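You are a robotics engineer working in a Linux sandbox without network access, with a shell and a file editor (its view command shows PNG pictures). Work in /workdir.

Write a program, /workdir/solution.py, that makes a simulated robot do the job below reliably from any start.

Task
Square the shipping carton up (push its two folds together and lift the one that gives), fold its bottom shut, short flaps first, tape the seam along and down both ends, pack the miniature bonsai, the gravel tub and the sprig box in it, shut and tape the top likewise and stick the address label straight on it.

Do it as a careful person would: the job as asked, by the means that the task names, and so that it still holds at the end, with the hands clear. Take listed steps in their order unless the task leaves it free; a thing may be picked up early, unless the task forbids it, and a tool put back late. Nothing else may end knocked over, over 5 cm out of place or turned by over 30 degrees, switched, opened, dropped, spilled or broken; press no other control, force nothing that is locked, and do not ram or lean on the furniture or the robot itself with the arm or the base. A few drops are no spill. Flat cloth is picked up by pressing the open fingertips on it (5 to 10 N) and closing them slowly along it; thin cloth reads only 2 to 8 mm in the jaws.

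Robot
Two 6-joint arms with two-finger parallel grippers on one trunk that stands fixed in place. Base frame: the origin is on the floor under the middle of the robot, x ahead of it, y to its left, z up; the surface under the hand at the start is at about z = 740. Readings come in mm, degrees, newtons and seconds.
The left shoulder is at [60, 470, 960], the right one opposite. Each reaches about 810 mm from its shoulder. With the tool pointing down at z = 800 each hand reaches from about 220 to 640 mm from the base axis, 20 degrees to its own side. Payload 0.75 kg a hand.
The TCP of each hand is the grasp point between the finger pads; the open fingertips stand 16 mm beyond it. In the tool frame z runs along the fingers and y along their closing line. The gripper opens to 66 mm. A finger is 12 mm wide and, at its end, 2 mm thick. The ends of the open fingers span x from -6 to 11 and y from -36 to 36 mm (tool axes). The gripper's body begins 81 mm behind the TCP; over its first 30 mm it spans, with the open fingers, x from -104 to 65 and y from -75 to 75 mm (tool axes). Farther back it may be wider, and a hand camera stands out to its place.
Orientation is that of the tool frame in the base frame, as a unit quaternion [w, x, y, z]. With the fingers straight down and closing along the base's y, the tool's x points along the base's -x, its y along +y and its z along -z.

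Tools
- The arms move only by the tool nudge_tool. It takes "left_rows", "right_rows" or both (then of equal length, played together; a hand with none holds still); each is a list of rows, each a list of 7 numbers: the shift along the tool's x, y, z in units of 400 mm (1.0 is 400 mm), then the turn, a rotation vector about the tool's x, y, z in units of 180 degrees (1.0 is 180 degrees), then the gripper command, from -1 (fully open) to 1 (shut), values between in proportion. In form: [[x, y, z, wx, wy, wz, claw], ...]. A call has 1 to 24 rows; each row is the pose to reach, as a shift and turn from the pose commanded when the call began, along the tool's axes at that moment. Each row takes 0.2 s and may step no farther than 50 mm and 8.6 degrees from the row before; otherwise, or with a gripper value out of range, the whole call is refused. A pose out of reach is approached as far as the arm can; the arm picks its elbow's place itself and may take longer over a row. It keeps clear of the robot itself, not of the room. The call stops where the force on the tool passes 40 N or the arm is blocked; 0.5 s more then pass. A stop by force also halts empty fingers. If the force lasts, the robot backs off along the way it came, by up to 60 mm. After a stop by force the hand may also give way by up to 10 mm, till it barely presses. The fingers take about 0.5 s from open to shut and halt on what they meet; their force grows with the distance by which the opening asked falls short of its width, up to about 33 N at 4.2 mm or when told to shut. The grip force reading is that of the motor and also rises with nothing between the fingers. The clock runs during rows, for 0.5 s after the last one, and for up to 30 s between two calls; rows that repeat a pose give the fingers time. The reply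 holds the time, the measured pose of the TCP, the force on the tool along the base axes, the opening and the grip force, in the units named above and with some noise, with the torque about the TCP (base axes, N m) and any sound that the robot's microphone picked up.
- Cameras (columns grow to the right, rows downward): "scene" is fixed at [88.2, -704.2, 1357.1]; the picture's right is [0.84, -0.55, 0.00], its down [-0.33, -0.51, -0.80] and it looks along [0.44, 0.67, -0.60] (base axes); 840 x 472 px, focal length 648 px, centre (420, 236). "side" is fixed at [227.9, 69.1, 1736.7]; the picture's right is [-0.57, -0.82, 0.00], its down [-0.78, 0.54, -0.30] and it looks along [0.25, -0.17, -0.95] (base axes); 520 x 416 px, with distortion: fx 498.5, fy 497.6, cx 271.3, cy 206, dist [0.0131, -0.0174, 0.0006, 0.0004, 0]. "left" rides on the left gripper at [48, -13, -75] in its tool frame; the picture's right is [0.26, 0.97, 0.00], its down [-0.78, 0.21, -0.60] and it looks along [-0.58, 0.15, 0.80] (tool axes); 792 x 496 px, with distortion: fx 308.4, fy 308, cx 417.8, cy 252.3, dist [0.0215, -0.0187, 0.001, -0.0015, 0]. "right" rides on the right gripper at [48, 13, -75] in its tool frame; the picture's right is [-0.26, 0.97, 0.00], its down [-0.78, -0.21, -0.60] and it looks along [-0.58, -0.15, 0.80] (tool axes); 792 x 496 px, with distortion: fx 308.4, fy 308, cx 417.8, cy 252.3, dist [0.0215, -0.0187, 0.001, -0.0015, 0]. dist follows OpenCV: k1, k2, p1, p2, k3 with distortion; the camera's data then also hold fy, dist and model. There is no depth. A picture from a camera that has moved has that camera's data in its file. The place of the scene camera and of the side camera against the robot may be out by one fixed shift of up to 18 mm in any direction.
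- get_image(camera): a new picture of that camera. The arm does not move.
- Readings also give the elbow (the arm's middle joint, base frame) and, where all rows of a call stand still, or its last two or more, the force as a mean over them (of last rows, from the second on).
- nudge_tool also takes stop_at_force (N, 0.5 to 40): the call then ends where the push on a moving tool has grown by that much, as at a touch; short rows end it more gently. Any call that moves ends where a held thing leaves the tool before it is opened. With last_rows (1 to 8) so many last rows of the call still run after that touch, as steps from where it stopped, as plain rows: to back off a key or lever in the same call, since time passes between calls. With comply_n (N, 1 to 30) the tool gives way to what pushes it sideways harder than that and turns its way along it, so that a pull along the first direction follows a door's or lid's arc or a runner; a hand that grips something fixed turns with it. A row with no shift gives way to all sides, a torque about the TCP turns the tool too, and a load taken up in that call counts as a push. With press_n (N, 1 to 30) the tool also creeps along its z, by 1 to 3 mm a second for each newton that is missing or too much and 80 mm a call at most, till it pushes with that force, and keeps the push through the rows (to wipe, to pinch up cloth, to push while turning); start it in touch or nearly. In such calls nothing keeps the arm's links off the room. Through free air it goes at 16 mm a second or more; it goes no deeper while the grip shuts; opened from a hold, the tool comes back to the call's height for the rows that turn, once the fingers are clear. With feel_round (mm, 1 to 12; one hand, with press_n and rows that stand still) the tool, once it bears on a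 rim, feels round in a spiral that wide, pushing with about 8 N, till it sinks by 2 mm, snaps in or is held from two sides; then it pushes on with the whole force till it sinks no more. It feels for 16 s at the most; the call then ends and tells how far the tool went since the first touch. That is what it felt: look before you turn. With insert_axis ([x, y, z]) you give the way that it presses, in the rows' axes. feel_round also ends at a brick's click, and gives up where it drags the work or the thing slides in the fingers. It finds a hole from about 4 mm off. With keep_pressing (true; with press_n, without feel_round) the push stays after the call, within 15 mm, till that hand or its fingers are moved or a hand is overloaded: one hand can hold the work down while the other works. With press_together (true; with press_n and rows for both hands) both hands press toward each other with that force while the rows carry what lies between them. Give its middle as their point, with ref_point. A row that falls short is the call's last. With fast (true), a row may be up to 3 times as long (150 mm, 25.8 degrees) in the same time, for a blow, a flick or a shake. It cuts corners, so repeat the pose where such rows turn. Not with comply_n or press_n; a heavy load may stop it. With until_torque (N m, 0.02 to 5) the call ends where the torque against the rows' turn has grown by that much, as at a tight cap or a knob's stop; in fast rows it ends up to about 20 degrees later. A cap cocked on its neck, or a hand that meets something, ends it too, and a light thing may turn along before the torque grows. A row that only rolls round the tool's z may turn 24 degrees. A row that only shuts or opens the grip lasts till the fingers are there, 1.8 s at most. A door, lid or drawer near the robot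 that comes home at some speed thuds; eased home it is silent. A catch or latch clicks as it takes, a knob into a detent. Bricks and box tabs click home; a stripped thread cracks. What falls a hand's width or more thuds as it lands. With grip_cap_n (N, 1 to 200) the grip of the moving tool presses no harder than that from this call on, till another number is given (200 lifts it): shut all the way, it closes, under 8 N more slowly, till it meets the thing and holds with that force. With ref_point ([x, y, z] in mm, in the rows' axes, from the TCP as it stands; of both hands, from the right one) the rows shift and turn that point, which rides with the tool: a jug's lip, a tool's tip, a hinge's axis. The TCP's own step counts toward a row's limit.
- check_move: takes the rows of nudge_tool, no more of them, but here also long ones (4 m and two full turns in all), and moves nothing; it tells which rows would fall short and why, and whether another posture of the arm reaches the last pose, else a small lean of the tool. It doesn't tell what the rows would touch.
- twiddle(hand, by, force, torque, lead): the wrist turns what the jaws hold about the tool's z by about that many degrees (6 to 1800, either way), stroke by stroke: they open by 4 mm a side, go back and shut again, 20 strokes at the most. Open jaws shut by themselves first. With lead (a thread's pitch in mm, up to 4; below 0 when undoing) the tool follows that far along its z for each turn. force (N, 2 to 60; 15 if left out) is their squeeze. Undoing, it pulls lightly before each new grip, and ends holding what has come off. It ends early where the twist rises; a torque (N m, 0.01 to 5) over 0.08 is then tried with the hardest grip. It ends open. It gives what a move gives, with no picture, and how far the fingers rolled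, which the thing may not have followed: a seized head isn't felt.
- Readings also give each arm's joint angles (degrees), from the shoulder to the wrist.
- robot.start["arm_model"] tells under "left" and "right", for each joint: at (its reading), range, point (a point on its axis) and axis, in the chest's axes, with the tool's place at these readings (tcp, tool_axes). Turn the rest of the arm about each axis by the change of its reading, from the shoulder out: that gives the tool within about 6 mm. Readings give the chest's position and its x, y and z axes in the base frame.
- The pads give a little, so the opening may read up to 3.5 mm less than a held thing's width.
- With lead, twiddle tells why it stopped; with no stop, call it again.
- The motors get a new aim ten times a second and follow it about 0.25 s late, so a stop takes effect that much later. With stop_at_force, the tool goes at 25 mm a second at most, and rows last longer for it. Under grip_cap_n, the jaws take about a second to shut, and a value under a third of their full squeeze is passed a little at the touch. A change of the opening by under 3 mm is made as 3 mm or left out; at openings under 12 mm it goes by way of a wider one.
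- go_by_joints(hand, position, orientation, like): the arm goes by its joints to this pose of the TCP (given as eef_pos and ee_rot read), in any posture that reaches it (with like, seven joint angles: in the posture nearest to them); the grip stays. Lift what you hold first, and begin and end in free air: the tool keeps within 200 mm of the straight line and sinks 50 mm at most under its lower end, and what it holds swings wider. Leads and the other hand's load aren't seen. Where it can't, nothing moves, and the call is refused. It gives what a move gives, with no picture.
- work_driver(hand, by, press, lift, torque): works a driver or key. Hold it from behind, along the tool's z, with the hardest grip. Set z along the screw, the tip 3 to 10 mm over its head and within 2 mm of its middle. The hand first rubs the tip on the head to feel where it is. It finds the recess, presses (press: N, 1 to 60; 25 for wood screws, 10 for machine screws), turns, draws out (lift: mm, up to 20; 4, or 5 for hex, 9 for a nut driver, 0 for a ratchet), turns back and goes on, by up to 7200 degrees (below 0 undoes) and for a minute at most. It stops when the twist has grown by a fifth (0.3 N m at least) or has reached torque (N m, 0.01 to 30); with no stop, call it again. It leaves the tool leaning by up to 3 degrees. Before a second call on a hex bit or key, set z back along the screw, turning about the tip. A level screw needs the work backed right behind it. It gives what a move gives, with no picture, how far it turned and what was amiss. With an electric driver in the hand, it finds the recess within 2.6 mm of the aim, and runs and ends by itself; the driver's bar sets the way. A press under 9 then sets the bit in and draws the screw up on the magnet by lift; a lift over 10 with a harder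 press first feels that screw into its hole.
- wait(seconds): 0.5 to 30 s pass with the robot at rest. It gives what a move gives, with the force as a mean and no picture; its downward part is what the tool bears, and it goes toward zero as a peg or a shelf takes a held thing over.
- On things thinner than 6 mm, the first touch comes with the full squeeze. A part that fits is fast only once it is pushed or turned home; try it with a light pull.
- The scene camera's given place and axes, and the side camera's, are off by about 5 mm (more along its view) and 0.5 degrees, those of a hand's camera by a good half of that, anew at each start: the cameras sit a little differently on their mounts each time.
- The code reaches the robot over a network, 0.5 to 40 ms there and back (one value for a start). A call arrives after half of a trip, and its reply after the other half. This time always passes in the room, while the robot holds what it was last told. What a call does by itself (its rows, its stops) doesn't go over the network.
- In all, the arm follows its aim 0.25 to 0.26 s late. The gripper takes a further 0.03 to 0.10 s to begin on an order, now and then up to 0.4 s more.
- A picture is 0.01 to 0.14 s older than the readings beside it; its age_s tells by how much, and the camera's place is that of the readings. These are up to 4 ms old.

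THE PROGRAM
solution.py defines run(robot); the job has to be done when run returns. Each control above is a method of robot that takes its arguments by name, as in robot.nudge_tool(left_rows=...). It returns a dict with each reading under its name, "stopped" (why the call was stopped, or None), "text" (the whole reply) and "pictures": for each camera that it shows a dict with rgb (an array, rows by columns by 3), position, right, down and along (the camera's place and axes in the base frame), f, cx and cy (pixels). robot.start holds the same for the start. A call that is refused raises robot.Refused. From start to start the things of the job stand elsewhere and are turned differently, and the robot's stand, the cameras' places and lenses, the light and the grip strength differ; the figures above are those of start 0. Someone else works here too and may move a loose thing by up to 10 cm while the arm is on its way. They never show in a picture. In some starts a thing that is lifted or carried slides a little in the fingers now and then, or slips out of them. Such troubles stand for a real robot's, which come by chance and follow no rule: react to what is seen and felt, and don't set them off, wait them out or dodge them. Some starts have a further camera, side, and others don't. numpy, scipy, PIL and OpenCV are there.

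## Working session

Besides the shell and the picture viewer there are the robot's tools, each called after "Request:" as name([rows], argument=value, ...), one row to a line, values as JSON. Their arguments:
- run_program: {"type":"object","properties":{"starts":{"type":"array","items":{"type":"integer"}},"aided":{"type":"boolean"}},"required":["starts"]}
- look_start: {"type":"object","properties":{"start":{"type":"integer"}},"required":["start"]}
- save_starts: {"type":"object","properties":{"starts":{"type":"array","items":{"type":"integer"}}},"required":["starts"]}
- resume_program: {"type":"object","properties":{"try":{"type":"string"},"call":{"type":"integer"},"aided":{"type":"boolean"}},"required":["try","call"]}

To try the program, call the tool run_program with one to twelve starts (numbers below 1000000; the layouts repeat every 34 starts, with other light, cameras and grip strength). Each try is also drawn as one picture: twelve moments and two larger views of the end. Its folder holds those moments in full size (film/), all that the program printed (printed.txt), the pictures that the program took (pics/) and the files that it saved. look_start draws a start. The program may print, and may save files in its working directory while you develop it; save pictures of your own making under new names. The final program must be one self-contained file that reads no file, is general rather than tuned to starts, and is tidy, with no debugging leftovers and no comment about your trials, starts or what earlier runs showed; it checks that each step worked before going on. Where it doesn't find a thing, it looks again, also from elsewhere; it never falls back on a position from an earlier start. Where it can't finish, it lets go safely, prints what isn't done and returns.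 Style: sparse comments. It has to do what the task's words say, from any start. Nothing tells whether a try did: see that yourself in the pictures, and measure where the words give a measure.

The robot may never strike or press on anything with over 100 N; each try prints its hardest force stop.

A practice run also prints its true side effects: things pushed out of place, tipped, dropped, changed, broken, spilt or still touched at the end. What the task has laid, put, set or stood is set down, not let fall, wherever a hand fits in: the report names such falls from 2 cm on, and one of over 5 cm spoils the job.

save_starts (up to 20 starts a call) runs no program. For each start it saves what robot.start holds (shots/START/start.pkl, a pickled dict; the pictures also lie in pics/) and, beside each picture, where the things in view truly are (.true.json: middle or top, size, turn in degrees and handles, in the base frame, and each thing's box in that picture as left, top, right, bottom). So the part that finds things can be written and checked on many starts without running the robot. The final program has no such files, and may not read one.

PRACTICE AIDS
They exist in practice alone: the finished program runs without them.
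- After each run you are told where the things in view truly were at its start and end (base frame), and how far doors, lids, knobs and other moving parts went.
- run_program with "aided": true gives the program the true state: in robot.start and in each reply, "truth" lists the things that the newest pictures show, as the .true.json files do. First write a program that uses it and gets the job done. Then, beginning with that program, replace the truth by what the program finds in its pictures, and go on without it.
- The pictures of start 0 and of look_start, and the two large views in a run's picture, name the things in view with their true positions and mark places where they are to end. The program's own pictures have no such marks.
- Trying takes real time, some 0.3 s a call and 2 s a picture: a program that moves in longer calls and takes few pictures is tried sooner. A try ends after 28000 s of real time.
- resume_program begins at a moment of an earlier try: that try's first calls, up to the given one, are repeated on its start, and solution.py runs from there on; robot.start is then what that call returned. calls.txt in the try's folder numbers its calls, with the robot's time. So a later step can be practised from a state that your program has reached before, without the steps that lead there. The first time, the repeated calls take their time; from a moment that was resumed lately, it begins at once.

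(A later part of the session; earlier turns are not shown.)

```bash
cd /workdir; cat src/d_find.py
```

```text
#: Finding things
def calibrate(rig,views,carton,reaches=(70,40,20,10,5,4)):
    """Learns the joints' offsets and the cameras' errors from many views of the flat carton."""
    share={'scene':slice(3,9),'left':slice(9,27),'right':slice(27,45)}; guess=np.r_[carton.x,carton.y,carton.head,np.zeros(42)]
    spread=[40,40,10,12,12,12,.5,.5,.5,*[.7,.25,.25,3,2,3,2.5,2.5,2,.25,.25,.25,3,3,1.5,.2,.2,.01]*2]
    x=np.r_[guess[:3],rig.scene_error,rig['left'].error,rig['right'].error]
    def state(x):
        for view in views: view.place(x[share[view.name]])
        return carton.but(x=x[0],y=x[1],head=x[2])
    for reach in reaches:
        parts=state(x).parts(); seen=[edges(view,parts,reach,9.) for view in views]
        def errors(x):
            points=corners(state(x).parts())
            return np.concatenate([((view.pixels(weights@points)-uv)*normal).sum(1) for view,(weights,uv,normal,_) in zip(views,seen)])
        x,left,_=solve(errors,x,guess,spread,max(1.2,reach/3))
    rig.scene_error=x[share['scene']]
    for hand,arm in rig.arms.items(): arm.error=x[share[hand]]; arm.goal=None
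    return state(x),(np.abs(left)<1.5).sum()/sum(s[3] for s in seen)
def disc(x,y,z,r): return np.array([p for p in patch(x-r,x+r,y-r,y+r,z,7) if np.hypot(p[0]-x,p[1]-y)<=r])

class Thing:
    """How a thing looks: its parts, coloured marks to search for, the headings to try and its bounds."""
    def __init__(self,parts,marks,heads,*bounds): self.parts,self.marks,self.heads,self.bounds=parts,marks,heads,bounds

THINGS={
 'leaflet':Thing([('white',slab(np.array([-211,-96,0.]),*np.array([[422,0,0],[0,145.5,265],[0,2,0]])))],
    [('white',np.array([(x,145*t-96,265*t) for x in range(-200,201,20) for t in(.02,.3,.6,.95)])),('table',patch(-200,200,-112,-112,0,20))],range(-130,-49,5),((-212,-97,0),(212,97,90)),((-212,-49,0),(212,97,180)),((-212,0,0),(212,97,267))),
 'tape gun':Thing([('red',bar(-152.5,-23.6,-16.8,29,10.7,15,5)),('card',drum(37.2,10.1,4.5,53.5,54.1,n=36)),('red',drum(37.2,10.1,53.5,55.2,36,n=36))],
    [('red',patch(-148,-28,-24,-10,42,7)),('red',disc(36,10,54,28))],range(-180,180,6),((-154,-30,0),(0,-5,45)),((-20,-25,0),(93,42,56)),((2,-50,0),(70,65,56)),((70,-63,0),(156,0,58))),
 'overturned gun':Thing(placed([('red',bar(-152.5,-23.6,16.8,26,10.7,15,5)),('card',drum(37.2,-10.1,2,51,54.1,n=36)),('solid',np.array([[(x,y,z) for x,y in((-40,-18),(72,-19),(147,52),(147,57),(-40,42))] for z in(53,55)],float))],0,ry(-2.7)),
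    [('red',patch(-148,-45,10,24,39,6)),('card',np.c_[37+45*cos(np.arange(205,340,5)),-10+45*sin(np.arange(205,340,5)),np.full(27,50)]),('solid',patch(-30,90,10,38,54,14))],range(-180,180,6),((-154,5,0),(0,30,45)),((-40,-65,0),(156,63,58))),
 'label':Thing([('white',brick((-38.3,-58,75.4),(38.3,58,75.9))),('',brick((-60,-33,0),(60,85,74)))],
    [('white',patch(-35,35,-54,54,75)),('solid',patch(-50,50,-25,75,36,20)),('dark',np.vstack([patch(x,x,-20,75,72,5) for x in(-50,50)]))],range(-140,-39,5),((-60,-33,0),(60,85,77)),((-39,-58,68),(39,0,77))),
 'sprig box':Thing([('purple',brick((-45,-25,0),(45,25,35)))],[('purple',patch(-42,42,-22,22,34,7)),('purple',patch(-42,42,-22,22,12,14))],range(-90,90,10),((-45,-25,0),(45,25,35))),
 'gravel tub':Thing([('green',drum(0,0,52,62,26))],[('green',disc(0,0,60,22)),('solid',disc(0,0,12,15))],[0],((-26,-26,0),(26,26,62))),
 'bonsai':Thing([('white',drum(0,0,26.3,28.3,27)),('red',drum(0,0,49,65.4,15.4,25.7)),('red',drum(0,0,65.4,81.8,25.7,15.4))],
    [('red',np.vstack([disc(0,0,z,15) for z in(54,72)])),('solid',disc(0,0,12,20))],[0],((-28,-28,0),(28,28,87)))}
def on_edge(turn,height,top):
    """The tape gun as it may come to stand after a fall."""
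    R=rx(-90)@rz(turn); p=UP*height-R[:,2]*29; marks=[('red',patch(-148,-40,-17,-17,29,4)),('solid',disc(37,10,29,45)[::2])]
    return Thing(placed(THINGS['tape gun'].parts,p,R),placed(marks,p,R),range(-180,180,6),((-155,-30,0),(155,30,top)))
ON_EDGE={'gun on its roll':on_edge(-20.5,50,160),'gun on its roller':on_edge(186.5,45,115)}
def on_side(name,middle,body,marks):
    """A round item as it lies after a fall, with its top toward +x."""
    parts=placed([*THINGS[name].parts,('solid',body)],np.array([-middle,0,26.5]),ry(90))
    return Thing(parts,marks,range(-180,180,10),((-middle,-27,0),(middle,27,54)))
ON_SIDE={
 'sprig box on its side':Thing([('purple',brick((-45,-17.5,0),(45,17.5,50)))],[('purple',patch(-42,42,-14,14,49,7)),('purple',patch(-42,42,-14,14,18,14))],range(-90,90,10),((-45,-18,0),(45,18,50))),
 'gravel tub on its side':on_side('gravel tub',31,drum(0,0,0,52,25),[('green',np.array([(26,24*sin(a),26+24*cos(a)) for a in range(-70,71,5)])),('solid',patch(-26,10,-16,16,30,7))]),
 'bonsai on its side':on_side('bonsai',43,drum(0,0,0,26,21,25),[('red',np.vstack([disc(22,0,z,15) for z in(18,36)])),('solid',patch(-38,-18,-15,15,30,5))])}
THINGS.update(**ON_EDGE,**ON_SIDE)
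ITEMS=('sprig box','gravel tub','bonsai')
GUNS=('tape gun','overturned gun',*ON_EDGE)
WAYS_UP={'tape gun':GUNS,'leaflet':('leaflet',),'label':('label',),**{item:(item,item+' on its side') for item in ITEMS}}
KIND={name:kind for kind,names in WAYS_UP.items() for name in names}
def known_as(rig,kind): return next((name for name in WAYS_UP[kind] if name in rig.things),None)
def items_out(rig): return list(filter(None,(known_as(rig,item) for item in ITEMS)))
FIRST_SEEN=('leaflet','tape gun','label',*ITEMS)
def spot(place,z=0.): return np.array([place[0],place[1],TABLE+z])
def note(rig,name,place):
    thing=THINGS[name]; head=place[2]*(len(thing.heads)>1); rig.places[name]=rig.places[KIND[name]]=np.array([*place[:2],head]); rig.things[name]=block(spot(place),head,*thing.bounds)
def sighting(rig,views,name,near):
    """The share of a thing's outline that is confirmed at its likeliest place, and that place; no share if it is not found."""
    thing=THINGS[name]; low,high=((220,-760),(940,rig.ground[:,1].max()+55)) if near is None else(near[:2]-130,near[:2]+130)
    def fitted(guess,spread): return fit(views,lambda x:placed(thing.parts,spot(x),rz(x[2])),guess,spread,(12,6,4),5.)
    taken=[rig.things[other] for other in('leaflet','label',*GUNS*(name not in GUNS)) if other!=name and other in rig.things]
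    for _ in range(3):
        guess,votes=search(views,thing.marks,low,high,thing.heads,8 if name=='leaflet' else 5,taken); place,share,doubt=fitted(guess,(10,10,8))
        found=doubt[:2].max()<2.5 and share>(.3 if KIND[name]=='bonsai' and votes>.6 else.45 if votes>(0 if KIND[name]=='sprig box' else.25) else.75)
        if found or votes<.25: break
        taken=[*taken,block(spot(guess),0,((-50,-50,0),(50,50,50)))]
    if near is not None:
        again,confirmed,doubt=fitted(near,(3,3,3))
        if confirmed>(share-.05 if found else.6) and doubt[:2].min()<1.5: place,share,found=again,confirmed,True
        place[2]=near[2]+wrap(place[2]-near[2],180 if KIND[name]=='sprig box' else 360)
    if not found and name in WAYS_UP or KIND[name] in ITEMS and rig.carton and not known_as(rig,KIND[name]): DBG('found' if found else 'not found',name,guess,votes*100,place,share*100,doubt,TRUE(KIND[name]))
    return share*found,place
def locate(rig,views,name,near=None):
    """Looks for a thing all over the table, or at and round a known place. Tells whether it was found. What fell may lie any way up."""
    views=[view.past(rig.carton) for view in views]; names=WAYS_UP[KIND[name]] if rig.carton and not known_as(rig,KIND[name]) else[name]
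    (share,place),name=max(((sighting(rig,views,name,near),name) for name in names),key=lambda option:option[0][0])
    if share: note(rig,name,place)
    return share>0
def vantages(rig,hand,target,distances,downs=(85,68,50)):
    """Postures, clear of everything, from which a hand's camera sees the target above its fingertips."""
    sight=frame(np.array([-.32,-.1*SIDE[hand],.95]),np.array([0,1.,0])); Q=[]
    for distance,down,head,roll in product(distances,downs,range(0,360,30),range(0,360,30)):
        R=orient(head,down,roll); q=ik(hand,target-R[:,2]*distance-R@sight.T@rig[hand].lens[0],R@sight.T)
        if q is not None and (q>Q_LOW+12).all() and (q<Q_HIGH-12).all() and q[4]>22 and q[2]>36: Q.append(q)
    return np.array(Q)[rig.clearance(hand,np.array(Q),66)>40] if Q else np.zeros((0,6))
def effort(Q,q): return norm((Q-q)*[2,2,1.5,1,1,.6],axis=-1)
def look_from(rig,hand,q): rig.travel(hand,fk(hand,q),66); return rig.look(hand)
def look_at(rig,hand,target,others=(),distances=(260,340),downs=(85,68,50)):
    """A hand camera's view of the target, from another side than the other views."""
    Q=vantages(rig,hand,target,distances,downs)
    if not len(Q): return []
    p,R=chains(hand,Q)[2:]; rays=unit(p+R@rig[hand].lens[0]-target); apart=np.min([np.full(len(Q),.7),*(norm(rays-unit(view.p-target),axis=1) for view in others)],0)
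    return look_from(rig,hand,Q[(300*apart-effort(Q,rig[hand].q)+60*rays[:,2]).argmax()])
def rest(rig,hand): rig.travel(hand,(np.array([330,-420.*SIDE[hand],1030]),orient(0,80)))
def find(rig,name,hands=HANDS):
    """Looks for a thing where it was, then from other sides and over the rest of the table."""
    near=rig.places.get(name); views=[]
    for k,target in enumerate([near]*2*(near is not None)+[(330,220),(530,200),(400,400),(420,-50),(620,-150),(480,-480),(650,-560)][::-1 if name in GUNS else 1]):
        hand='left' if target[1]>-60 and 'left' in hands else hands[-1]; views=views[-3:]+look_at(rig,hand,spot(target,30),views[-1:])
        if(k or name in rig.things) and locate(rig,views+rig.look('scene'),name,near if k<2 else None): return rig.places[name]
    raise Trouble(f'the {name} was not found')
def expect(rig,carton): rig.carton=carton; rig.things['carton']=carton.block()
def track(rig,hands=HANDS,loose=(),place=25,shear=3):
    """Fits the carton to new pictures. If doubt is left, the given hands look from elsewhere."""
    guess=rig.carton; views=rig.look('scene',*HANDS); hands=[hand for hand in hands if not rig[hand].held]
    for attempt in range(5):
        state,share,doubt=guess.matched(views,loose,place,shear)
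        if share<.7: state,share,doubt=max((state,share,doubt),guess.sought(views,130).matched(views,loose,25,shear),key=lambda result:result[1])
        DBG('track',len(views),state,share*100,doubt,TRUE())
        state=state.settled()
        surprise=hands and attempt<2 and any(abs(getattr(state,name)-getattr(guess,name))>9 for name in loose)
        if share>.6 and not surprise and doubt<(3.5 if not hands else 1.2 if attempt<3 else 2): expect(rig,state); return state
        if not hands: break
        if share>.6: rig.things['carton']=state.block()
        views=views+look_at(rig,hands[attempt%len(hands)],rig.things['carton'][0],views,(280,360))
    raise Trouble('the carton does not look as it should')
def review(rig):
    """Finds out afresh in what state the carton is, trying each that a failed step may have left."""
    last=rig.carton; views=rig.look('scene'); bodies=[last]
    for hand in HANDS*2: views+=look_at(rig,hand,rig.things['carton'][0],views,(330,420)); rest(rig,hand)
    if last.closed_below: pass
    elif rig.turning: bodies.append(Carton(last.x,last.y,last.head-25,closed_below=True))
    elif last.left<10: bodies+=[Carton(last.x,last.y,last.head,*state) for state in((3,True),(22,True),(45,True),(45,False),(75,False),(110,False))]
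    states=[guess.matched(views,shear=8)[0] for guess in(last,*(body.sought(views,200) for body in bodies))]
    state=max(states,key=lambda state:state.support(views)+15*(state is states[0])); state,share,_=state.matched(views,FLAPS[::-1]*(not state.lying)); DBG('review',state,share*100,TRUE())
    if share<.6: raise Trouble('the carton is not in a state that is known')
    expect(rig,state.settled())
def front_edge(views):
    """The table's near edge as the coefficients of x over y."""
    X,Y=np.meshgrid(np.arange(170,420,4.),np.arange(-400,451,20.)); points=np.dstack([X,Y,X*0+TABLE]); votes=0
    for view in views:
        colours=view.sample(view.colours,view.pixels(points)); votes=votes+view.shows(points)*(2*colour_is('table',colours)+colour_is('card',colours)-1)
    rise=cv2.filter2D(np.clip(votes,-1,1),-1,np.r_[-np.ones(8),0,np.ones(8)][None]); rows=rise.max(1)>10; x,y=X[0,rise.argmax(1)][rows],Y[rows,0]
    if len(x)<5: raise Trouble("the table's edge was not seen")
    lines=[(slope,np.median(x-slope*y)) for slope in np.arange(-.3,.3,.01)]
    return np.array(min(lines,key=lambda line:np.median(np.abs(np.polyval(line,y)-x))))
def safe_ground(views):
    """Points on the left half of the table that lie well within its edges."""
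    X,Y=np.meshgrid(np.arange(180,640,10.),np.arange(-100,600,10.)); points=np.dstack([X,Y,X*0+TABLE])
    votes,known=np.sum([view.votes('table',points) for view in views],0); seen=cv2.morphologyEx(np.uint8(votes>.2-.4*known),cv2.MORPH_OPEN,np.ones((3,3)))
    border=max(cv2.findContours(seen,cv2.RETR_EXTERNAL,cv2.CHAIN_APPROX_SIMPLE)[0],key=cv2.contourArea)
    return points[(cv2.erode(cv2.fillConvexPoly(seen*0,cv2.convexHull(border),1),np.ones((9,9)))>0)&(X>255)&(X<560)&(Y<480)]
def survey(rig):
    """Calibrates the arms on the flat carton and finds everything else."""
    views=rig.look('scene',*HANDS); flat=Carton(0,0,0,2,True)
    rig.things={'unseen':block(UP*TABLE,0,((590,-530,0),(850,170,270)),((250,-600,0),(750,600,90)))}
    for hand in HANDS: rest(rig,hand)
    views+=rig.look('scene'); scene=views[-1]
    for hand in HANDS[::-1]:
        views+=look_at(rig,hand,spot((430,-30-100*SIDE[hand])),distances=(400,460))
        (flat.x,flat.y,flat.head),votes=search(views,flat.marks(),(280,-340),(640,120),range(-130,-29,5),8); rest(rig,hand)
        if votes>.5: break
    if votes<.3: raise Trouble('the flat carton was not found')
    views=[scene]
    for hand in HANDS:
        Q=np.vstack([vantages(rig,hand,flat.at(u,v,10),(250,340)) for u,v in((-30,-70),(-30,70),(75,0),(180,-70),(180,70))]); chosen=[Q[effort(Q,rig[hand].q).argmin()]]
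        Q=Q[(np.abs(Q[:,3])<75)&(np.abs(Q[:,5]-chosen[0][5])<130)]
        for _ in range(7): chosen.append(Q[np.min([effort(Q,q) for q in chosen],0).argmax()])
        while chosen: views+=look_from(rig,hand,chosen.pop(effort(np.array(chosen),rig[hand].q).argmin()))
        rest(rig,hand)
    flat,share=calibrate(rig,views,flat); DBG('share',share*100,flat,TRUE())
    if share<.68: raise Trouble('the views of the flat carton do not agree')
    for hand,place in(('right',(480,-480)),('left',(330,200)),('left',(540,200)),('left',(380,380))): views+=look_at(rig,hand,spot(place),distances=(330,400))
    rig.edge=front_edge(views); rig.ground=safe_ground(views)
    for name in FIRST_SEEN:
        if not locate(rig,views,name): find(rig,name)
    expect(rig,flat); del rig.things['unseen']; DBG(rig.places,rig.edge*[100,1])
```

```bash
cd /workdir; cat src/f_clear.py; cat src/y_run.py
```

```text
#: Making room
PACKING={'sprig box':(0,36,20),'gravel tub':(21,58,0),'bonsai':(2,34,0)}
CARRYING={'sprig box':24,'gravel tub':45,'bonsai':28}
GYRATION=100.
ROLLED={'gravel tub on its side':14,'bonsai on its side':-15}
def grasp_pose(place,style,back=0.):
    turn,lean,height,offset=style; head=place[2]+turn; R=orient(head,90+lean)
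    return spot(place,height)+level(head)*offset-R[:,2]*back,R
def grasp_styles(hand,name,place,packing=False):
    """Ways to take an item (turn, lean, height, offset), the most natural first."""
    natural=bearing(spot(place)-shoulder(hand))-place[2]
    item=KIND[name]; turns=sorted((0,180) if item=='sprig box' else range(0,360,20),key=lambda turn:abs(wrap(turn-natural)))
    ways=[(lean,CARRYING[item],offset) for offset in((0,24,-24) if item=='sprig box' else(0,)) for lean in(0,-20,20,-35,35,-48,42)]
    return [(turn,*way) for way in([PACKING[item]] if packing else ways) for turn in turns]
def grasp_move(hand,name,place,packing=False):
    def path(_,style): return [*(grasp_pose(place,style,back) for back in(95,0)),*(above(grasp_pose(place,style),lift) for lift in(100,200) if packing)]
    return Move(hand,path,grasp_styles(hand,name,place,packing),66,(name,),2)
def parking_line(rig): return min(310,rig.ground[:,1].max()-30)
def best_grasp(rig,hand,name,place,beside=None):
    """How well an item can be taken now, or later with the open carton standing that far beside the parking line."""
    return grasp_move(hand,name,place,bool(beside)).best(rig,Carton(375,parking_line(rig)-beside,-90,closed_below=True).but(front=-20,back=-20) if beside else rig.carton)[0]
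def carrying(place,goal,style,lift):
    n=int(max(norm((goal-place)[:2])/35,abs(goal[2]-place[2])/7))+2
    return [above(grasp_pose(place+(goal-place)*t,style),lift) for t in np.linspace(0,1,n)]
def take(rig,hand,name,plan):
    """Takes hold of an item. plan gives the style, and whatever goes with it, for the item's place; that is returned."""
    rig.astray.add(KIND[name]); place,planned=close_in(rig,hand,name,plan,lambda place,planned:[grasp_pose(place,planned[0],back) for back in(95,0)],66); style=planned[0]
    DBG('take',name,place,TRUE(KIND[name]),style); rig.move(hand,*grasp_pose(place,style,60)); rig.move(hand,*grasp_pose(place,style),step=15); rig.settle(hand,tolerance=1.5)
    rig.grip([hand],0,6,10); DBG('opening',rig[hand].opening)
    if not -12<rig[hand].opening-2*THINGS[name].bounds[0][1][1]<6: rig.grip([hand],66); raise Trouble(f'the {name} was missed')
    del rig.things[name]; rig[hand].hold(name,(0,0,25,45)); rig[hand].exert(UP); rig[hand].taken_at=rig[hand].aim
    return planned
def set_down(rig,hand,pose):
    rig.move(hand,*above(pose,4),step=15); rig[hand].exert()
    if rig[hand].miss[2]<7: rig.move(hand,*above(pose,-2))
    if rig[hand].miss[2]>22: raise Trouble(f'the {rig[hand].held} does not go down')
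    rig.grip([hand],66); rig.astray.discard(KIND[rig[hand].held]); rig[hand].hold(None)
def put_back(rig,hand):
    name,pose=rig[hand].held,rig[hand].taken_at
    rig.travel(hand,above(pose,110),None,[pose]); set_down(rig,hand,pose); note(rig,name,rig.places[name]); rig.withdraw(**{hand:-pose[1][:,2]*95})
def standing_up(rig,hand,name,place):
    """A leaning grasp of an item on its side, the rating of that plan, and the pose, leaning the other way, that stands it up."""
    options=[]
    for (turn,lean,after),way,heading in product(((180,-50,40),(0,40,-50)),(0,25,-25),(0,30,-30,60,-60,90,-90,135,-135,180)):
        style=(turn,lean,26,ROLLED[name]*cos(turn)); goal=place+np.r_[level(place[2])[:2]*way,heading]; upright=(turn,after,CARRYING[KIND[name]],0)
        rating=min(rig.rate(hand,[grasp_pose(*at,back) for back in(95,0)],66,(name,'table'),6) for at in((place,style),(goal,upright)))
        options.append((style,rating,grasp_pose(goal,upright)))
    return max(options,key=lambda option:option[1])
def stand_item(rig,name):
    """Stands an item up that has fallen over."""
    hand=max(HANDS,key=lambda hand:standing_up(rig,hand,name,rig.places[name])[1]); arm=rig[hand]
    _,_,arm.taken_at=take(rig,hand,name,partial(standing_up,rig,hand,name))
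    arm.held=KIND[name]; rig.places[arm.held]=np.r_[arm.taken_at[0][:2],0]; rig.shift(hand,UP*50,step=20); put_back(rig,hand)
def supposing(rig,name,place=(0,0,0)):
    """The scene as it would be with an item in another place, or gone."""
    other=copy(rig); other.things,other.places=dict(rig.things),dict(rig.places); note(other,name,place)
    return other
def readiness(rig,name): return min(0,best_grasp(rig,'left',name,rig.places[name],290)-3)
def parking(rig,hand,name,place):
    """The style of grasp, a good place out of the way and the height for carrying an item there. The right hand only passes items on."""
    others=[thing for other,thing in rig.things.items() if other!=name]; length,width,_=THINGS[name].bounds[0][1]; skip=(name,'table')
    def room(points): return np.min([block_gap(thing,points) for thing in others],0)
    line=parking_line(rig) if hand=='left' else 70; points=rig.ground[(room(rig.ground+UP*9)>width+12)&(rig.ground[:,1]>=line-120)]
    cost=norm(points-spot(place),axis=1)+6*np.maximum(80-room(points+UP*9),0)+5*np.maximum(line-points[:,1],0)*(hand=='left')+400*(points[:,1]<line-70)
    least=min(5,best_grasp(rig,hand,name,place)); move=grasp_move(hand,name,place); points=points[np.argsort(cost)]; footprint=patch(-length,length,-width,width,9,12)
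    styles=[style for style in move.styles if move.rate(rig,rig.carton,style)>=least]; near=(0,30,-30,60,-60)
    spared={other:readiness(supposing(rig,name),other) for other in items_out(rig) if other!=name and rig.places[other][1]>line-120}
    usual=product((245,290),[7],points[:120],near,[styles[:3]]); unusual=product([290],[4],points[::3],(*near,90,-90),[styles[:10]])
    for beside,enough,point,turn,styles in(*usual,*unusual):
        swing=bearing(point-shoulder(hand))-bearing(spot(place)-shoulder(hand)); goal=np.array([*point[:2],place[2]+swing+turn])
        if room(footprint@rz(goal[2]).T+point).min()<8 or best_grasp(rig,'left',name,goal,beside*(hand=='left'))<enough: continue
        if any(readiness(supposing(rig,name,goal),other)<at_best for other,at_best in spared.items()): continue
        lift=20 if room(np.linspace(spot(place,20),point+UP*20,20))[2:].min()>=np.hypot(length,width) else 105
        for style in styles:
            if rig.rate(hand,carrying(place,goal,style,lift)[::3]+[grasp_pose(goal,style,back) for back in(0,95)],66,skip)>=least-2: return style,goal,lift
    raise Trouble(f'there is no place for the {name}')
def next_to_park(rig,names):
    """The hand and the item to move now: one of those named, or a neighbour that hems it in."""
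    def ease(job): return min(1,best_grasp(rig,*job,rig.places[job[1]]))
    jobs=list(product(HANDS,names)); most=max(map(ease,jobs))
    if most<-2:
        gain={name:max(best_grasp(supposing(rig,name),*job,rig.places[job[1]]) for job in jobs)-most for name in items_out(rig)}
        jobs+=[(hand,name) for name in sorted(gain,key=gain.get,reverse=True) for hand in HANDS if gain[name]>2]
    for hand,name in sorted(jobs,key=ease,reverse=True):
        with suppress(Trouble):
            if ease((hand,name))>-12 and parking(rig,hand,name,rig.places[name]): return hand,name
    raise Trouble(f'there is no way to move the {names[0]} aside')
def make_room(rig):
    """Moves the items to the left, the largest first, away from where the carton is worked on."""
    parked=[]
    for _ in range(8):
        items=sorted(items_out(rig),key=lambda name:(KIND[name]!='sprig box',-rig.places[name][1]))
        names=[name for name in items if name not in parked and rig.carton.lying and rig.places[name][1]<parking_line(rig)-15 or readiness(rig,name)<0]
        if not names: return
        hand,name=next_to_park(rig,names)
        style,goal,lift=take(rig,hand,name,partial(parking,rig,hand,name))
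        path=carrying(rig.places[name],goal,style,lift); rig.move(hand,*path[0],step=20); rig.play({hand:path}); set_down(rig,hand,grasp_pose(goal,style))
        note(rig,name,goal); rig.move(hand,*grasp_pose(goal,style,95),step=25); parked+=[name]*(hand=='left'); DBG('parked',name,goal,lift)
    raise Trouble('the items are still in the way')
def shoved(carton,side,length,turn,t=1.):
    """The flat carton part way through a push along one of its axes."""
    head=carton.head+turn*t; x,y,_=carton.at(75,0,0)+level(carton.head+side+turn*t/2)*length*t-level(head)*75
    return carton.but(x=x,y=y,head=head)
def shoving(carton,side,length,turn,style):
    """Open fingertips push an edge, as far off its middle as the turn calls for, or press on top and drag."""
    on_top,*angles=style
    def pose(t,back=0.):
        now=shoved(carton,side,length,turn,t); head=now.head+side; depth=(136 if side%180 else 188)+back
        if on_top: return by_tip(now.at(75,0,12+back),orient(now.head+105,*angles))
        R=orient(head,*angles); height=2.8+max(6*R[2,0],-11*R[2,0])
        return by_tip(now.at(75,0,height)-level(head)*depth-level(head+90)*GYRATION**2*np.radians(turn)/length,R)
    return [above(pose(0,14),55),pose(0,14),*(pose(t) for t in np.linspace(0,1,int(length/12)+3)),pose(1,14),above(pose(1,14),55)]
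def shove_plans(carton,goal):
    """Sequences of one or two pushes (side, length, turn) that bring the flat carton to its goal, best first."""
    way=goal.at(75,0,0)-carton.at(75,0,0); wanted=goal.head-carton.head; plans=[]
    for side,corner,share in product((0,90,180,270),(90,-90),(1,.5,0)):
        sides,turns=(side,side+corner),(wanted*share,wanted*(1-share)); state=carton; plan=[]
        lengths=np.linalg.solve(np.array([level(carton.head+sides[k]+(turns[0]+wanted*k)/2)[:2] for k in(0,1)]).T,way[:2])
        for push,length,turn in zip(sides,lengths,turns):
            plan=plan+[(push,max(length,8,GYRATION**2*np.radians(abs(turn))/(135 if push%180 else 85)),turn)]; state=shoved(state,*plan[-1])
            if apart(state,goal)<min(16,apart(carton,goal)-6): plans.append((apart(state,goal)+8*len(plan),plan))
    return [plan for _,plan in sorted(plans)]
def shover(rig,carton,push,may_drag):
    """The move for a push, if a hand can make it and the carton meets nothing on its way."""
    if min(footing(rig,shoved(carton,*push,t)) for t in(.3,.6,1))<min(0,footing(rig,carton)): return None
    ways=product((False,True) if may_drag and abs(push[2])<4 else(False,),HANDS[::-1])
    moves=(Move(hand,lambda carton,style:shoving(carton,*push,style)[::2],list(product((on_top,),(80,65,95,50,110),(0,180))),66) for on_top,hand in ways)
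    return next((move for move in moves if move.best(rig,carton)[0]>=2),None)
def first_push(rig,may_drag,goal):
    """The first push of a feasible way to the goal, and its move."""
    for push,*later in shove_plans(rig.carton,goal):
        move=shover(rig,rig.carton,push,may_drag)
        if move and(not later or shover(rig,shoved(rig.carton,*push),later[0],may_drag)): return push,move
def shove(rig,push,move):
    hand=move.hand; carton,style=approach(rig,move); path=shoving(carton,*push,style); DBG('shove',hand,push,style,shoved(carton,*push))
    rig.move(hand,*path[1],step=25); rig.settle(hand,tolerance=2); rig[hand].exert(-UP*7*style[0])
    rig.play({hand:rig[hand].line(*path[2],step=5)+path[3:-2]}); rig.settle(hand,tolerance=2,tries=2); rig[hand].exert()
    rig.play({hand:path[-2:]}); expect(rig,shoved(carton,*push)); track(rig,(hand,))

#: The job
def taping_place(rig):
    carrying=[cage_move(hand,start=rig.carton) for hand in HANDS] if rig.carton.front>70 else[carry_move(rig.carton)]
    later=LABEL_MOVES if rig.carton.closed_below else[cage_move(hand,goal=UPRIGHT) for hand in HANDS]
    return station(rig,[*carrying,HOLD_MOVE,*STROKE_MOVES,*later],rig.carton.but(x=380,y=-175,head=-50,shear=90),range(345,466,15),range(-210,-104,15),range(-65,-34,5))
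def fold_flaps(rig):
    """Folds the short flaps in, then the long ones, and brings the carton to where it is taped."""
    if rig.carton.back<BENT:
        if not rig.carton.closed_below and abs(rig.carton.shear-90)>8: square(rig)
        within_reach(rig,FLAP_MOVES,packing_place if rig.carton.closed_below else shear_bench); fold_short_flaps(rig); crease(rig,'back')
        rig['right'].hold(None); rig.withdraw(right=UP*60+rig.carton.d*25); rest(rig,'right'); expect(rig,rig.carton.but(right=85)); track(rig)
    if rig.carton.front<BENT: crease(rig,'front',taping_place(rig))
def tape(rig):
    fold_flaps(rig); within_reach(rig,(HOLD_MOVE,*STROKE_MOVES),taping_place); hold_shut(rig)
    if not can_make(rig,STROKE_MOVES,least=-7): raise Trouble('the carton has slid out of reach')
    take_gun(rig); lay_tape(rig)
def finish(rig):
    for hand in HANDS: rest(rig,hand)
def let_go(rig):
    """Frees the hands from the carton, draws them clear and puts back what they hold."""
    top=max(origin[2]+(centres+halves)[:,2].max() for name,(origin,_,centres,halves) in rig.things.items() if name!='leaflet')
    for hand,arm in rig.arms.items():
        arm.exert(); arm.goal=None
        if arm.held=='carton': arm.hold(None)
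    for hand in HANDS:
        with suppress(Trouble): rig[hand].held or rig.grip([hand],max(rig[hand].gap,46))
    for shift in(lambda arm:UP*12-arm.pose[1][:,2]*45*(not arm.held),lambda arm:UP*np.clip(top+70-arm.pose[0][2],0,250)):
        for hand,arm in rig.arms.items():
            with suppress(Trouble): rig.withdraw(**{hand:shift(arm)})
    for hand,arm in rig.arms.items():
        with suppress(Trouble):
            if KIND.get(arm.held) in ITEMS: put_back(rig,hand)
            if arm.held=='tape gun': put_gun(rig)
            rest(rig,hand)
def recover(rig):
    """After a failed step: clears the hands, then looks at the carton and for whatever has slipped out."""
    let_go(rig)
    if any(KIND.get(arm.held) in ITEMS for arm in rig.arms.values()): raise Trouble('an item could not be put back')
    if rig.carton is None: return
    review(rig)
    rig.things={name:thing for name,thing in rig.things.items() if KIND.get(name) not in rig.astray}
    for name in FIRST_SEEN:
        if known_as(rig,name) or name in rig.packed or name in(KIND.get(arm.held) for arm in rig.arms.values()): continue
        if name in ITEMS and rig.carton.closed_below and is_packed(rig,name): rig.packed.append(name)
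        else: find(rig,name)
    if 'tape gun' in rig.astray and not rig['right'].held: right_gun(rig); rest(rig,'right')
    for name in set(items_out(rig))&set(ROLLED): stand_item(rig,name)
STEPS=(('find the things',survey),('make room for the carton',make_room),('open the carton',open_tube),('stand it up',stand_up),('square it',square),
 ('fold the bottom flaps',fold_flaps),('tape the bottom',tape),('put the tape gun back',put_gun),('turn the carton over',turn_over),('spread the top flaps',splay),
 *((f'pack the {item}',partial(pack,item=item)) for item in ITEMS),('fold the top flaps',fold_flaps),('tape the top',tape),('put the tape gun back again',put_gun),('stick the label on',stick_label),('move the hands clear',finish))
ATTEMPTS=6
def run(robot):
    rig=Rig(robot)
    for number,(name,step) in enumerate(STEPS):
        if DBG_SKIP(rig,number): continue
        for arm in rig.arms.values(): arm.margin=0.
        for attempt in range(ATTEMPTS):
            try:
                if attempt: recover(rig)
                step(rig); break
            except Exception as trouble: print(f'Trouble in the step "{name}": {trouble}'); DBG_TRACE()
        else:
            with suppress(Exception): let_go(rig)
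            print('Not done:',', '.join(name for name,_ in STEPS[number:-1])); return
    print('The carton is packed, taped and labelled.')
```

```bash
cd /workdir; cat src/b_rig.py; cat src/e_plan.py
```

```text
#: Moving the soft arms
class Arm:
    """One arm: what it was told, what it should reach, and the errors of its joints, its camera and its stand."""
    def __init__(self,hand,reading):
        self.hand=hand; self.error=np.zeros(18); self.gap=66.; self.margin=0.; self.taken_at=None
        self.update(reading); self.forget(); self.hold(None); camera=reading['pictures'][hand]; p,R=self.read
        self.lens=(R.T@(np.array(camera['position'])-p),R.T@camera_axes(camera))
    def update(self,reading):
        w,x,y,z=reading[self.hand+'_ee_rot']
        self.read=(np.array(reading[self.hand+'_eef_pos'],float),Rotation.from_quat([x,y,z,w]).as_matrix())
        self.angles=self.refined(np.delete(reading[self.hand+'_joint angles'],2),*self.read)
        self.opening=reading[self.hand+'_opening']; self.force=np.array(reading[self.hand+'_force'],float)
    def refined(self,q,p,R):
        """Joint readings sharpened by the finer reading of the tool's pose."""
        rough,axes=fk(self.hand,q); J=jacobian(self.hand,q); J[:3]*=5
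        error=np.r_[(p-rough)/200,np.radians(spin_of(R@axes.T))]
        return q+np.degrees(np.linalg.solve(J.T@J+.01*np.eye(6),J.T@error))
    def forget(self):
        self.told=self.read; self.lost=True; self.goal=None; self.bias=np.zeros(6); self.way=np.zeros(6); self.exert()
    def hold(self,name,*load): self.held,self.load,self.width=name,load,self.opening if name else 0
    def exert(self,force=(0,0,0),torque=(0,0,0)): self.wrench=np.r_[force,torque].astype(float)
    @property
    def q(self): return self.angles+self.error[:6]
    @property
    def pose(self): return mounted(self.hand,self.error[12:],*fk(self.hand,self.q))
    @property
    def aim(self): return self.goal or self.pose
    @property
    def miss(self): return self.pose[0]-self.aim[0]
    def distance(self,points):
        (centres,),radii=arm_balls(self.hand,self.q,self.gap,self.load); squares=(points**2).sum(-1)[...,None]-2*points@centres.T+(centres**2).sum(-1)
        return (np.sqrt(np.maximum(squares,0))-radii).min(-1)
    def give(self,direction):
        """Millimetres that the tool yields for each newton along a direction."""
        lever=direction@jacobian(self.hand,self.q)[:3]
        return 1000*(lever*lever/STIFFNESS).sum()
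    def solved(self,p,R,near): return ik(self.hand,*mounted(self.hand,-self.error[12:],p,R),near)
    def reaches(self,pose):
        q=self.solved(*pose[:2],self.q)
        return q is not None and abs(q[4])>=8 and (q>Q_LOW).all() and (q<Q_HIGH).all()
    def line(self,p,R=None,gap=None,step=40.):
        p0,R0=self.aim; turn=np.zeros(3) if R is None else spin_of(R0.T@R)
        n=int(max(1,np.ceil(norm(p-p0)/step),np.ceil(norm(turn)/7)))
        return [(p0+(p-p0)*k/n,R0@spin(turn*k/n),gap) for k in range(1,n+1)]
    def toward(self,p,R=None,step=40.): return list(takewhile(self.reaches,self.line(p,R,step=step))) or[self.aim]
    def commands(self,path):
        """Poses to ask for so that the tool truly follows the path and exerts its wrench."""
        q=moved=self.q; out=[]
        for p,R,*gap in path:
            q=self.solved(p,R,q)
            if q is None or abs(q[4])<6 or (q<Q_LOW-6).any() or (q>Q_HIGH+6).any(): raise Trouble(f'the {self.hand} hand cannot reach {np.round(p)}')
            sag,friction=slack(self.hand,q); going=np.abs(q-moved)>.06
            self.way=np.where(going,np.sign(q-moved),self.way*.7); moved=np.where(going,q,moved)
            strain=np.degrees(jacobian(self.hand,q).T@self.wrench/STIFFNESS)
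            asked=np.clip(q-self.error[:6]-sag+friction*self.way+self.bias+strain,Q_LOW+.3,Q_HIGH-.3)
            out.append((*fk(self.hand,asked),gap[0] if gap else None))
        self.goal=tuple(path[-1][:2])
        return out

class Rig:
    """Both arms, the cameras and the things that the arms must keep clear of."""
    def __init__(self,robot):
        self.robot=robot; self.arms={hand:Arm(hand,robot.start) for hand in HANDS}
        self.things={}; self.places={}; self.packed=[]; self.astray=set(); self.carton=self.gun=self.gun_home=None; self.turning=self.label_laid=False; self.label_turn=0; self.edge=self.ground=None; self.heard=''; self.scene_error=np.zeros(6); self.tints={}
    def __getitem__(self,hand): return self.arms[hand]
    def call(self,control,**arguments):
        try: reply=getattr(self.robot,control)(**arguments)
        except self.robot.Refused as refusal: raise Trouble(f'{control} was refused: {refusal}')
        for arm in self.arms.values(): arm.update(reply)
        self.heard+=' '+(reply.get('heard') or '')
        return reply
    def wait(self,seconds): self.call('wait',seconds=seconds)
    def play(self,paths,**options):
        """Runs a path of (position, orientation, finger gap) for one hand or both together."""
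        n=max(map(len,paths.values())); asked={h:self[h].commands(path+path[-1:]*(n-len(path))) for h,path in paths.items()}
        rows={h:[] for h in paths}; last={h:self[h].told for h in paths}
        for k in range(n):
            steps={h:(asked[h][k][0]-last[h][0],spin_of(last[h][1].T@asked[h][k][1])) for h in paths}
            m=int(max(max(norm(shift)/49,norm(turn)/8.4) for shift,turn in steps.values()))+1
            for h,(shift,turn) in steps.items():
                rows[h]+=[(last[h][0]+shift*j/m,last[h][1]@spin(turn*j/m),asked[h][k][2]) for j in range(1,m+1)]; last[h]=asked[h][k]
        n=len(rows[h])
        for batch in np.array_split(np.arange(n),(n+23)//24):
            arguments={}
            for h in paths:
                arm=self[h]; p0,R0=arm.told; arguments[h+'_rows']=[]
                for p,R,gap in(rows[h][k] for k in batch):
                    arm.gap=arm.gap if gap is None else gap
                    row=(*((p-p0)@R0/400),*(spin_of(R0.T@R)/180),np.clip(1-arm.gap/33,-1,1))
                    arguments[h+'_rows'].append([float(value) for value in row])
                arm.told=(p,R)
            self.check(self.call('nudge_tool',**arguments,**options),paths)
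    def check(self,reply,moved):
        """Raises Trouble if a move was stopped or fell well short, or if a hand has lost what it held."""
        shortfalls=[float(mm)+2*float(turn) for mm,turn in re.findall(r'short by ([\d.]+) mm and ([\d.]+)',reply['text'])]
        short=max(shortfalls,default=99*('out of reach' in reply['text'])); why=reply['stopped'] or 'a pose was out of reach'*(short>8)
        for hand,arm in self.arms.items():
            if why and(hand in moved or hand in why): arm.forget()
            elif short and hand in moved: arm.lost=True
            if why and hand in moved and "robot's body" in reply['text']: arm.margin+=min(short,20)+4
            if hand in why and 'left the tool' in why or arm.opening<arm.width-12: why=why or f'the {arm.held} has slipped out'; self.lose(hand)
        if why: raise Trouble(why)
    def lose(self,hand):
        """Notes that a thing has slipped out of a hand, and about where."""
        arm=self[hand]
        if arm.held in self.places and arm.held not in self.things:
            p,R=arm.pose; self.places[arm.held]=np.r_[(p+R@np.vstack(arm.load)[:,:3].mean(0))[:2],self.places[arm.held][2]]
        arm.hold(None); arm.gap=66.
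    def move(self,hand,p,R=None,gap=None,step=40.): self.play({hand:self[hand].line(p,R,gap,step)})
    def shift(self,hand,by,gap=None,step=40.): self.move(hand,self[hand].aim[0]+by,None,gap,step)
    def move_both(self,poses,step=40.): self.play({h:self[h].line(*pose,step=step) for h,pose in poses.items()})
    def withdraw(self,step=25.,**shifts):
        """Takes the push off hands and shifts them, each as far as it can go."""
        for hand in shifts: self[hand].exert()
        self.play({h:self[h].toward(self[h].aim[0]+by,step=step) for h,by in shifts.items()})
    def grip(self,hands,gap,rows=4,force=200): self.play({h:[(*self[h].aim,gap)]*rows for h in hands},grip_cap_n=force)
    def settle(self,*hands,tolerance=1.,tries=4,most=1.5):
        """Trims the joints' aim until the tools stand where they should."""
        for _ in range(tries):
            off=[self[h] for h in hands if norm(self[h].miss)>tolerance]
            if not off: break
            for arm in off: arm.bias=np.clip(arm.bias+.85*(arm.solved(*arm.aim,arm.q)-arm.q),-most,most)
            self.play({arm.hand:[arm.aim] for arm in off})
    def hop(self,hand,q):
        """Goes by the joints, which also makes the commanded pose known again."""
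        arm=self[hand]; asked=np.clip(q-arm.error[:6]-slack(hand,q)[0],Q_LOW+.3,Q_HIGH-.3); p,R=fk(hand,asked); x,y,z,w=Rotation.from_matrix(R).as_quat().tolist()
        self.call('go_by_joints',hand=hand,position=p.tolist(),orientation=[w,x,y,z],like=np.insert(asked,2,0).tolist())
        arm.told=(p,R); arm.goal=mounted(hand,arm.error[12:],*fk(hand,q)); arm.lost=False
    def clearance(self,hand,Q,gap=None,skip=(),alone=False):
        """Distance from the arm to the table, the trunk, the known things and the other arm, for each posture."""
        arm=self[hand]; centres,radii=arm_balls(hand,Q,arm.gap if gap is None else gap,arm.load)
        gaps=[block_gap(thing,centres) for name,thing in self.things.items() if name not in skip]
        gaps.append(np.maximum(centres[...,0]-174,centres[...,2]-846)+8+30*alone)
        gaps.append(np.maximum(norm(centres[...,:2]-shoulder(hand)[:2],axis=-1)-105,centres[...,2]-1020)+999*(np.arange(len(radii))>=len(radii)-8))
        if 'table' not in skip: gaps.append(centres[...,2]-TABLE)
        if not alone: gaps.append(self[OTHER[hand]].distance(centres)-10)
        return (np.min(gaps,0)-radii).min(1)
    def rate(self,hand,path,gap=0,skip=('carton','table'),enough=15):
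        """How comfortably a hand can follow a path; below zero it cannot."""
        room,Q=postures(hand,path,self[hand].margin)
        return room if Q is None else min(room,self.clearance(hand,Q,gap,skip,True).min(),enough)
    def route(self,hand,start,end,gap,room=25.):
        """A way through joint space, found with two random trees."""
        ends=self.clearance(hand,np.array([start,end]),gap)-3; rng=np.random.default_rng(1)
        def span(a,b): return norm((a-b)*[8,8,6,3,4,1.5],axis=-1)
        def free(a,b):
            Q=np.linspace(a,b,int(span(a,b)/22)+2); needed=np.minimum(ends[0]+room/250*span(Q,start),ends[1]+room/250*span(Q,end))
            return (self.clearance(hand,Q,gap)>=np.minimum(room,needed)).all()
        if free(start,end): return [start,end]
        low=[-60,-80,22,-170,min(16,start[4],end[4]),-170]; trees=([[start]],[[end]])
        for k in range(1500):
            scatter=rng.normal(size=6)*[8,12,12,20,15,20]*rng.uniform(.3,1.5+k/200)
            q=np.clip(start+(end-start)*rng.choice([0,1,rng.random()])+scatter,low,Q_HIGH-8); joined=[]
            for tree in trees:
                branch=min(tree,key=lambda way:span(way[-1],q))
                if free(branch[-1],q): tree.append(branch+[q]); joined.append(branch)
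            if len(joined)==2: break
        else:
            if room>8: return self.route(hand,start,end,gap,room-20)
            raise Trouble(f'there is no free way for the {hand} hand')
        way=joined[0]+[q]+joined[1][::-1]
        for _ in range(25):
            i,j=sorted(rng.choice(len(way)-1,2,replace=False)); a,b=(way[n]+(way[n+1]-way[n])*rng.random() for n in(i,j))
            if free(a,b): way=way[:i+1]+[a,b]+way[j+1:]
        return way
    def travel(self,hand,pose,gap=None,then=()):
        """Goes round all known things to a pose, in the posture that suits the path which follows."""
        arm=self[hand]; Q=postures(hand,[pose,*then])[1]; gap=None if arm.held else gap
        if Q is None or spare(hand,Q,-12)<-4: raise Trouble(f'the {hand} hand cannot reach {np.round(pose[0])}')
        if arm.lost: self.hop(hand,arm.q)
        way=self.route(hand,arm.q,Q[0],max(arm.gap,gap or 0)); Q=np.vstack([np.linspace(a,b,30) for a,b in zip(way,way[1:])])
        p,R=chains(hand,Q)[2:]; turns=np.degrees(Rotation.from_matrix(R[:-1].transpose(0,2,1)@R[1:]).magnitude())
        cost=np.r_[0,np.cumsum(np.max([norm(np.diff(p,axis=0),axis=1)/40,turns/7.2,np.abs(np.diff(Q,axis=0)).max(1)/11],0)+1e-9)]
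        marks=np.linspace(0,cost[-1],int(cost[-1])+2)[1:]; rows=[]; side=np.sign(arm.q[4]); arm.bias=np.zeros(6); arm.exert()
        for q in np.stack([np.interp(marks,cost,joint) for joint in Q.T],1):
            if q[4]*side>=9: rows.append((*fk(hand,q),gap)); continue
            if rows: self.play({hand:rows})
            self.hop(hand,q); rows=[]; side=np.sign(q[4])*(abs(q[4])>=9)
        self.play({hand:rows or [(*pose[:2],gap)]})
    def look(self,*cameras): return [View(self,name,self.robot.get_image(camera=name)['pictures'][name]) for name in cameras]

#: Choosing where and how to work
ENOUGH=10.
class Move:
    """A hand's part in a step: its path for a state of the carton, the styles to choose from, its finger gap, the things it may touch and how many of its first poses must stay off the carton."""
    def __init__(self,hand,path,styles=((),),gap=0,skip=(),outside=0): self.hand,self.path,self.styles,self.gap,self.skip,self.outside=hand,path,styles,gap,skip,outside
    def rate(self,rig,carton,style):
        path=self.path(carton,style); balls=hand_balls(self.hand,self.gap); room=rig.rate(self.hand,path,self.gap,('carton','table',*self.skip))
        if room<-20 or not self.outside: return room
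        return min(room,(block_gap(carton.block(),np.array([p+balls[:,:3]@R.T for p,R,*_ in path[:self.outside]]))-balls[:,3]).min())
    def best(self,rig,carton,enough=ENOUGH):
        """The rating of the first style whose path is comfortable, or else of the best one, and that style."""
        best=(-np.inf,None)
        for style in self.styles:
            best=max(best,(min(self.rate(rig,carton,style),enough),style),key=lambda option:option[0])
            if best[0]>=enough: break
        return best
def can_make(rig,moves,carton=None,least=-3): return all(move.best(rig,carton or rig.carton)[0]>least for move in moves)
def room_for(rig,carton):
    points=np.vstack([carton.marks()[0][1]@rz(carton.head).T+spot((carton.x,carton.y)),corners(carton.parts())])
    return min(block_gap(thing,points).min()-10 for name,thing in rig.things.items() if name!='carton')
def footing(rig,carton):
    """Room between the carton and other things, or between its base and the table's edge."""
    if carton.lying: base,overhang=corners(carton.parts()),85
    else: base,overhang=np.array([middle+along*length*t for middle,_,along,length,_ in map(carton.wall,FLAPS) for t in(-.14,.14)]),12*carton.closed_below
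    return min(room_for(rig,carton),(base[:,0]-np.polyval(rig.edge,base[:,1])).min()+overhang)
class Sweep:
    """The room that the carton itself needs while it changes its shape."""
    def __init__(self,*changes): self.changes=changes
    def best(self,rig,carton): return min(room_for(rig,carton.but(**change)) for change in self.changes),None
def station(rig,moves,like,xs,ys,heads,attainable=lambda carton:True):
    """The place for the carton, near the given one, from which the hands make their moves most comfortably."""
    def cost(carton): return np.hypot(carton.x-like.x,carton.y-like.y)/40+abs(carton.head-like.head)/8+5*(carton is not like)
    best=(-75,None); moves=list(moves)
    for carton in sorted([like,*(like.but(x=x,y=y,head=head) for x,y,head in product(xs,ys,heads))],key=cost):
        if ENOUGH-cost(carton)<=best[0]: break
        score=min(ENOUGH,footing(rig,carton))-cost(carton)
        for k,move in enumerate(moves):
            if score<=best[0]: break
            rating=move.best(rig,carton)[0]; score=min(score,min(rating,3*rating)-cost(carton))
            if score<=best[0]: moves.insert(0,moves.pop(k))
        if score>best[0] and (carton is like or attainable(carton)): best=(score,carton)
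    if best[1] is None: raise Trouble('there is no room for the carton')
    DBG('station',best[1],footing(rig,best[1]),[move.best(rig,best[1])[0] for move in moves])
    return best[1]
def apart(a,b): return np.hypot(a.x-b.x,a.y-b.y)+3*abs(a.head-b.head)
def go(rig,hand,path,gap,first=True):
    """Travels to the start of a path. The first hand to do so sends the other away if that is in the way."""
    Q=postures(hand,path)[1]; other=rig[OTHER[hand]]
    if first and Q is not None and not other.held:
        centres,radii=arm_balls(hand,Q[0],gap,rig[hand].load)
        if (other.distance(centres)-radii).min()<30: rest(rig,other.hand)
    rig.travel(hand,path[0],gap,path[1:])
def approach(rig,*moves):
    """Brings the hands to the start of their moves and looks again. Returns the carton and each move's style."""
    for attempt in range(5):
        before=rig.carton; styles=[move.best(rig,before)[1] for move in moves]
        for move,style in zip(moves,styles): go(rig,move.hand,move.path(before,style),move.gap,move is moves[0])
        rig.settle(*(move.hand for move in moves),tolerance=2.5,tries=1)
        try: track(rig,(),place=3,shear=2)
        except Trouble:
            if attempt<2: track(rig); continue
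        if apart(before,rig.carton)<30: return rig.carton,*styles
    raise Trouble('the carton does not stay in one place')
def close_in(rig,hand,name,plan,path_of,gap):
    """Brings a hand before a thing and looks again until it is seen to stay there. Returns its place and what plan made of it."""
    confirmed=False
    for _ in range(5):
        place=rig.places[name]; planned=plan(place); go(rig,hand,path_of(place,planned),gap); rig.settle(hand,tolerance=2,tries=1)
        seen=locate(rig,rig.look(hand,'scene'),name,place)
        if norm(rig.places[name]-place)<15 and(seen or confirmed): return rig.places[name],planned
        confirmed=not seen and norm(find(rig,name,(hand,))-place)<8
    raise Trouble(f'the {name} does not stay in one place')
def above(pose,height): return pose[0]+UP*height,*pose[1:]
```

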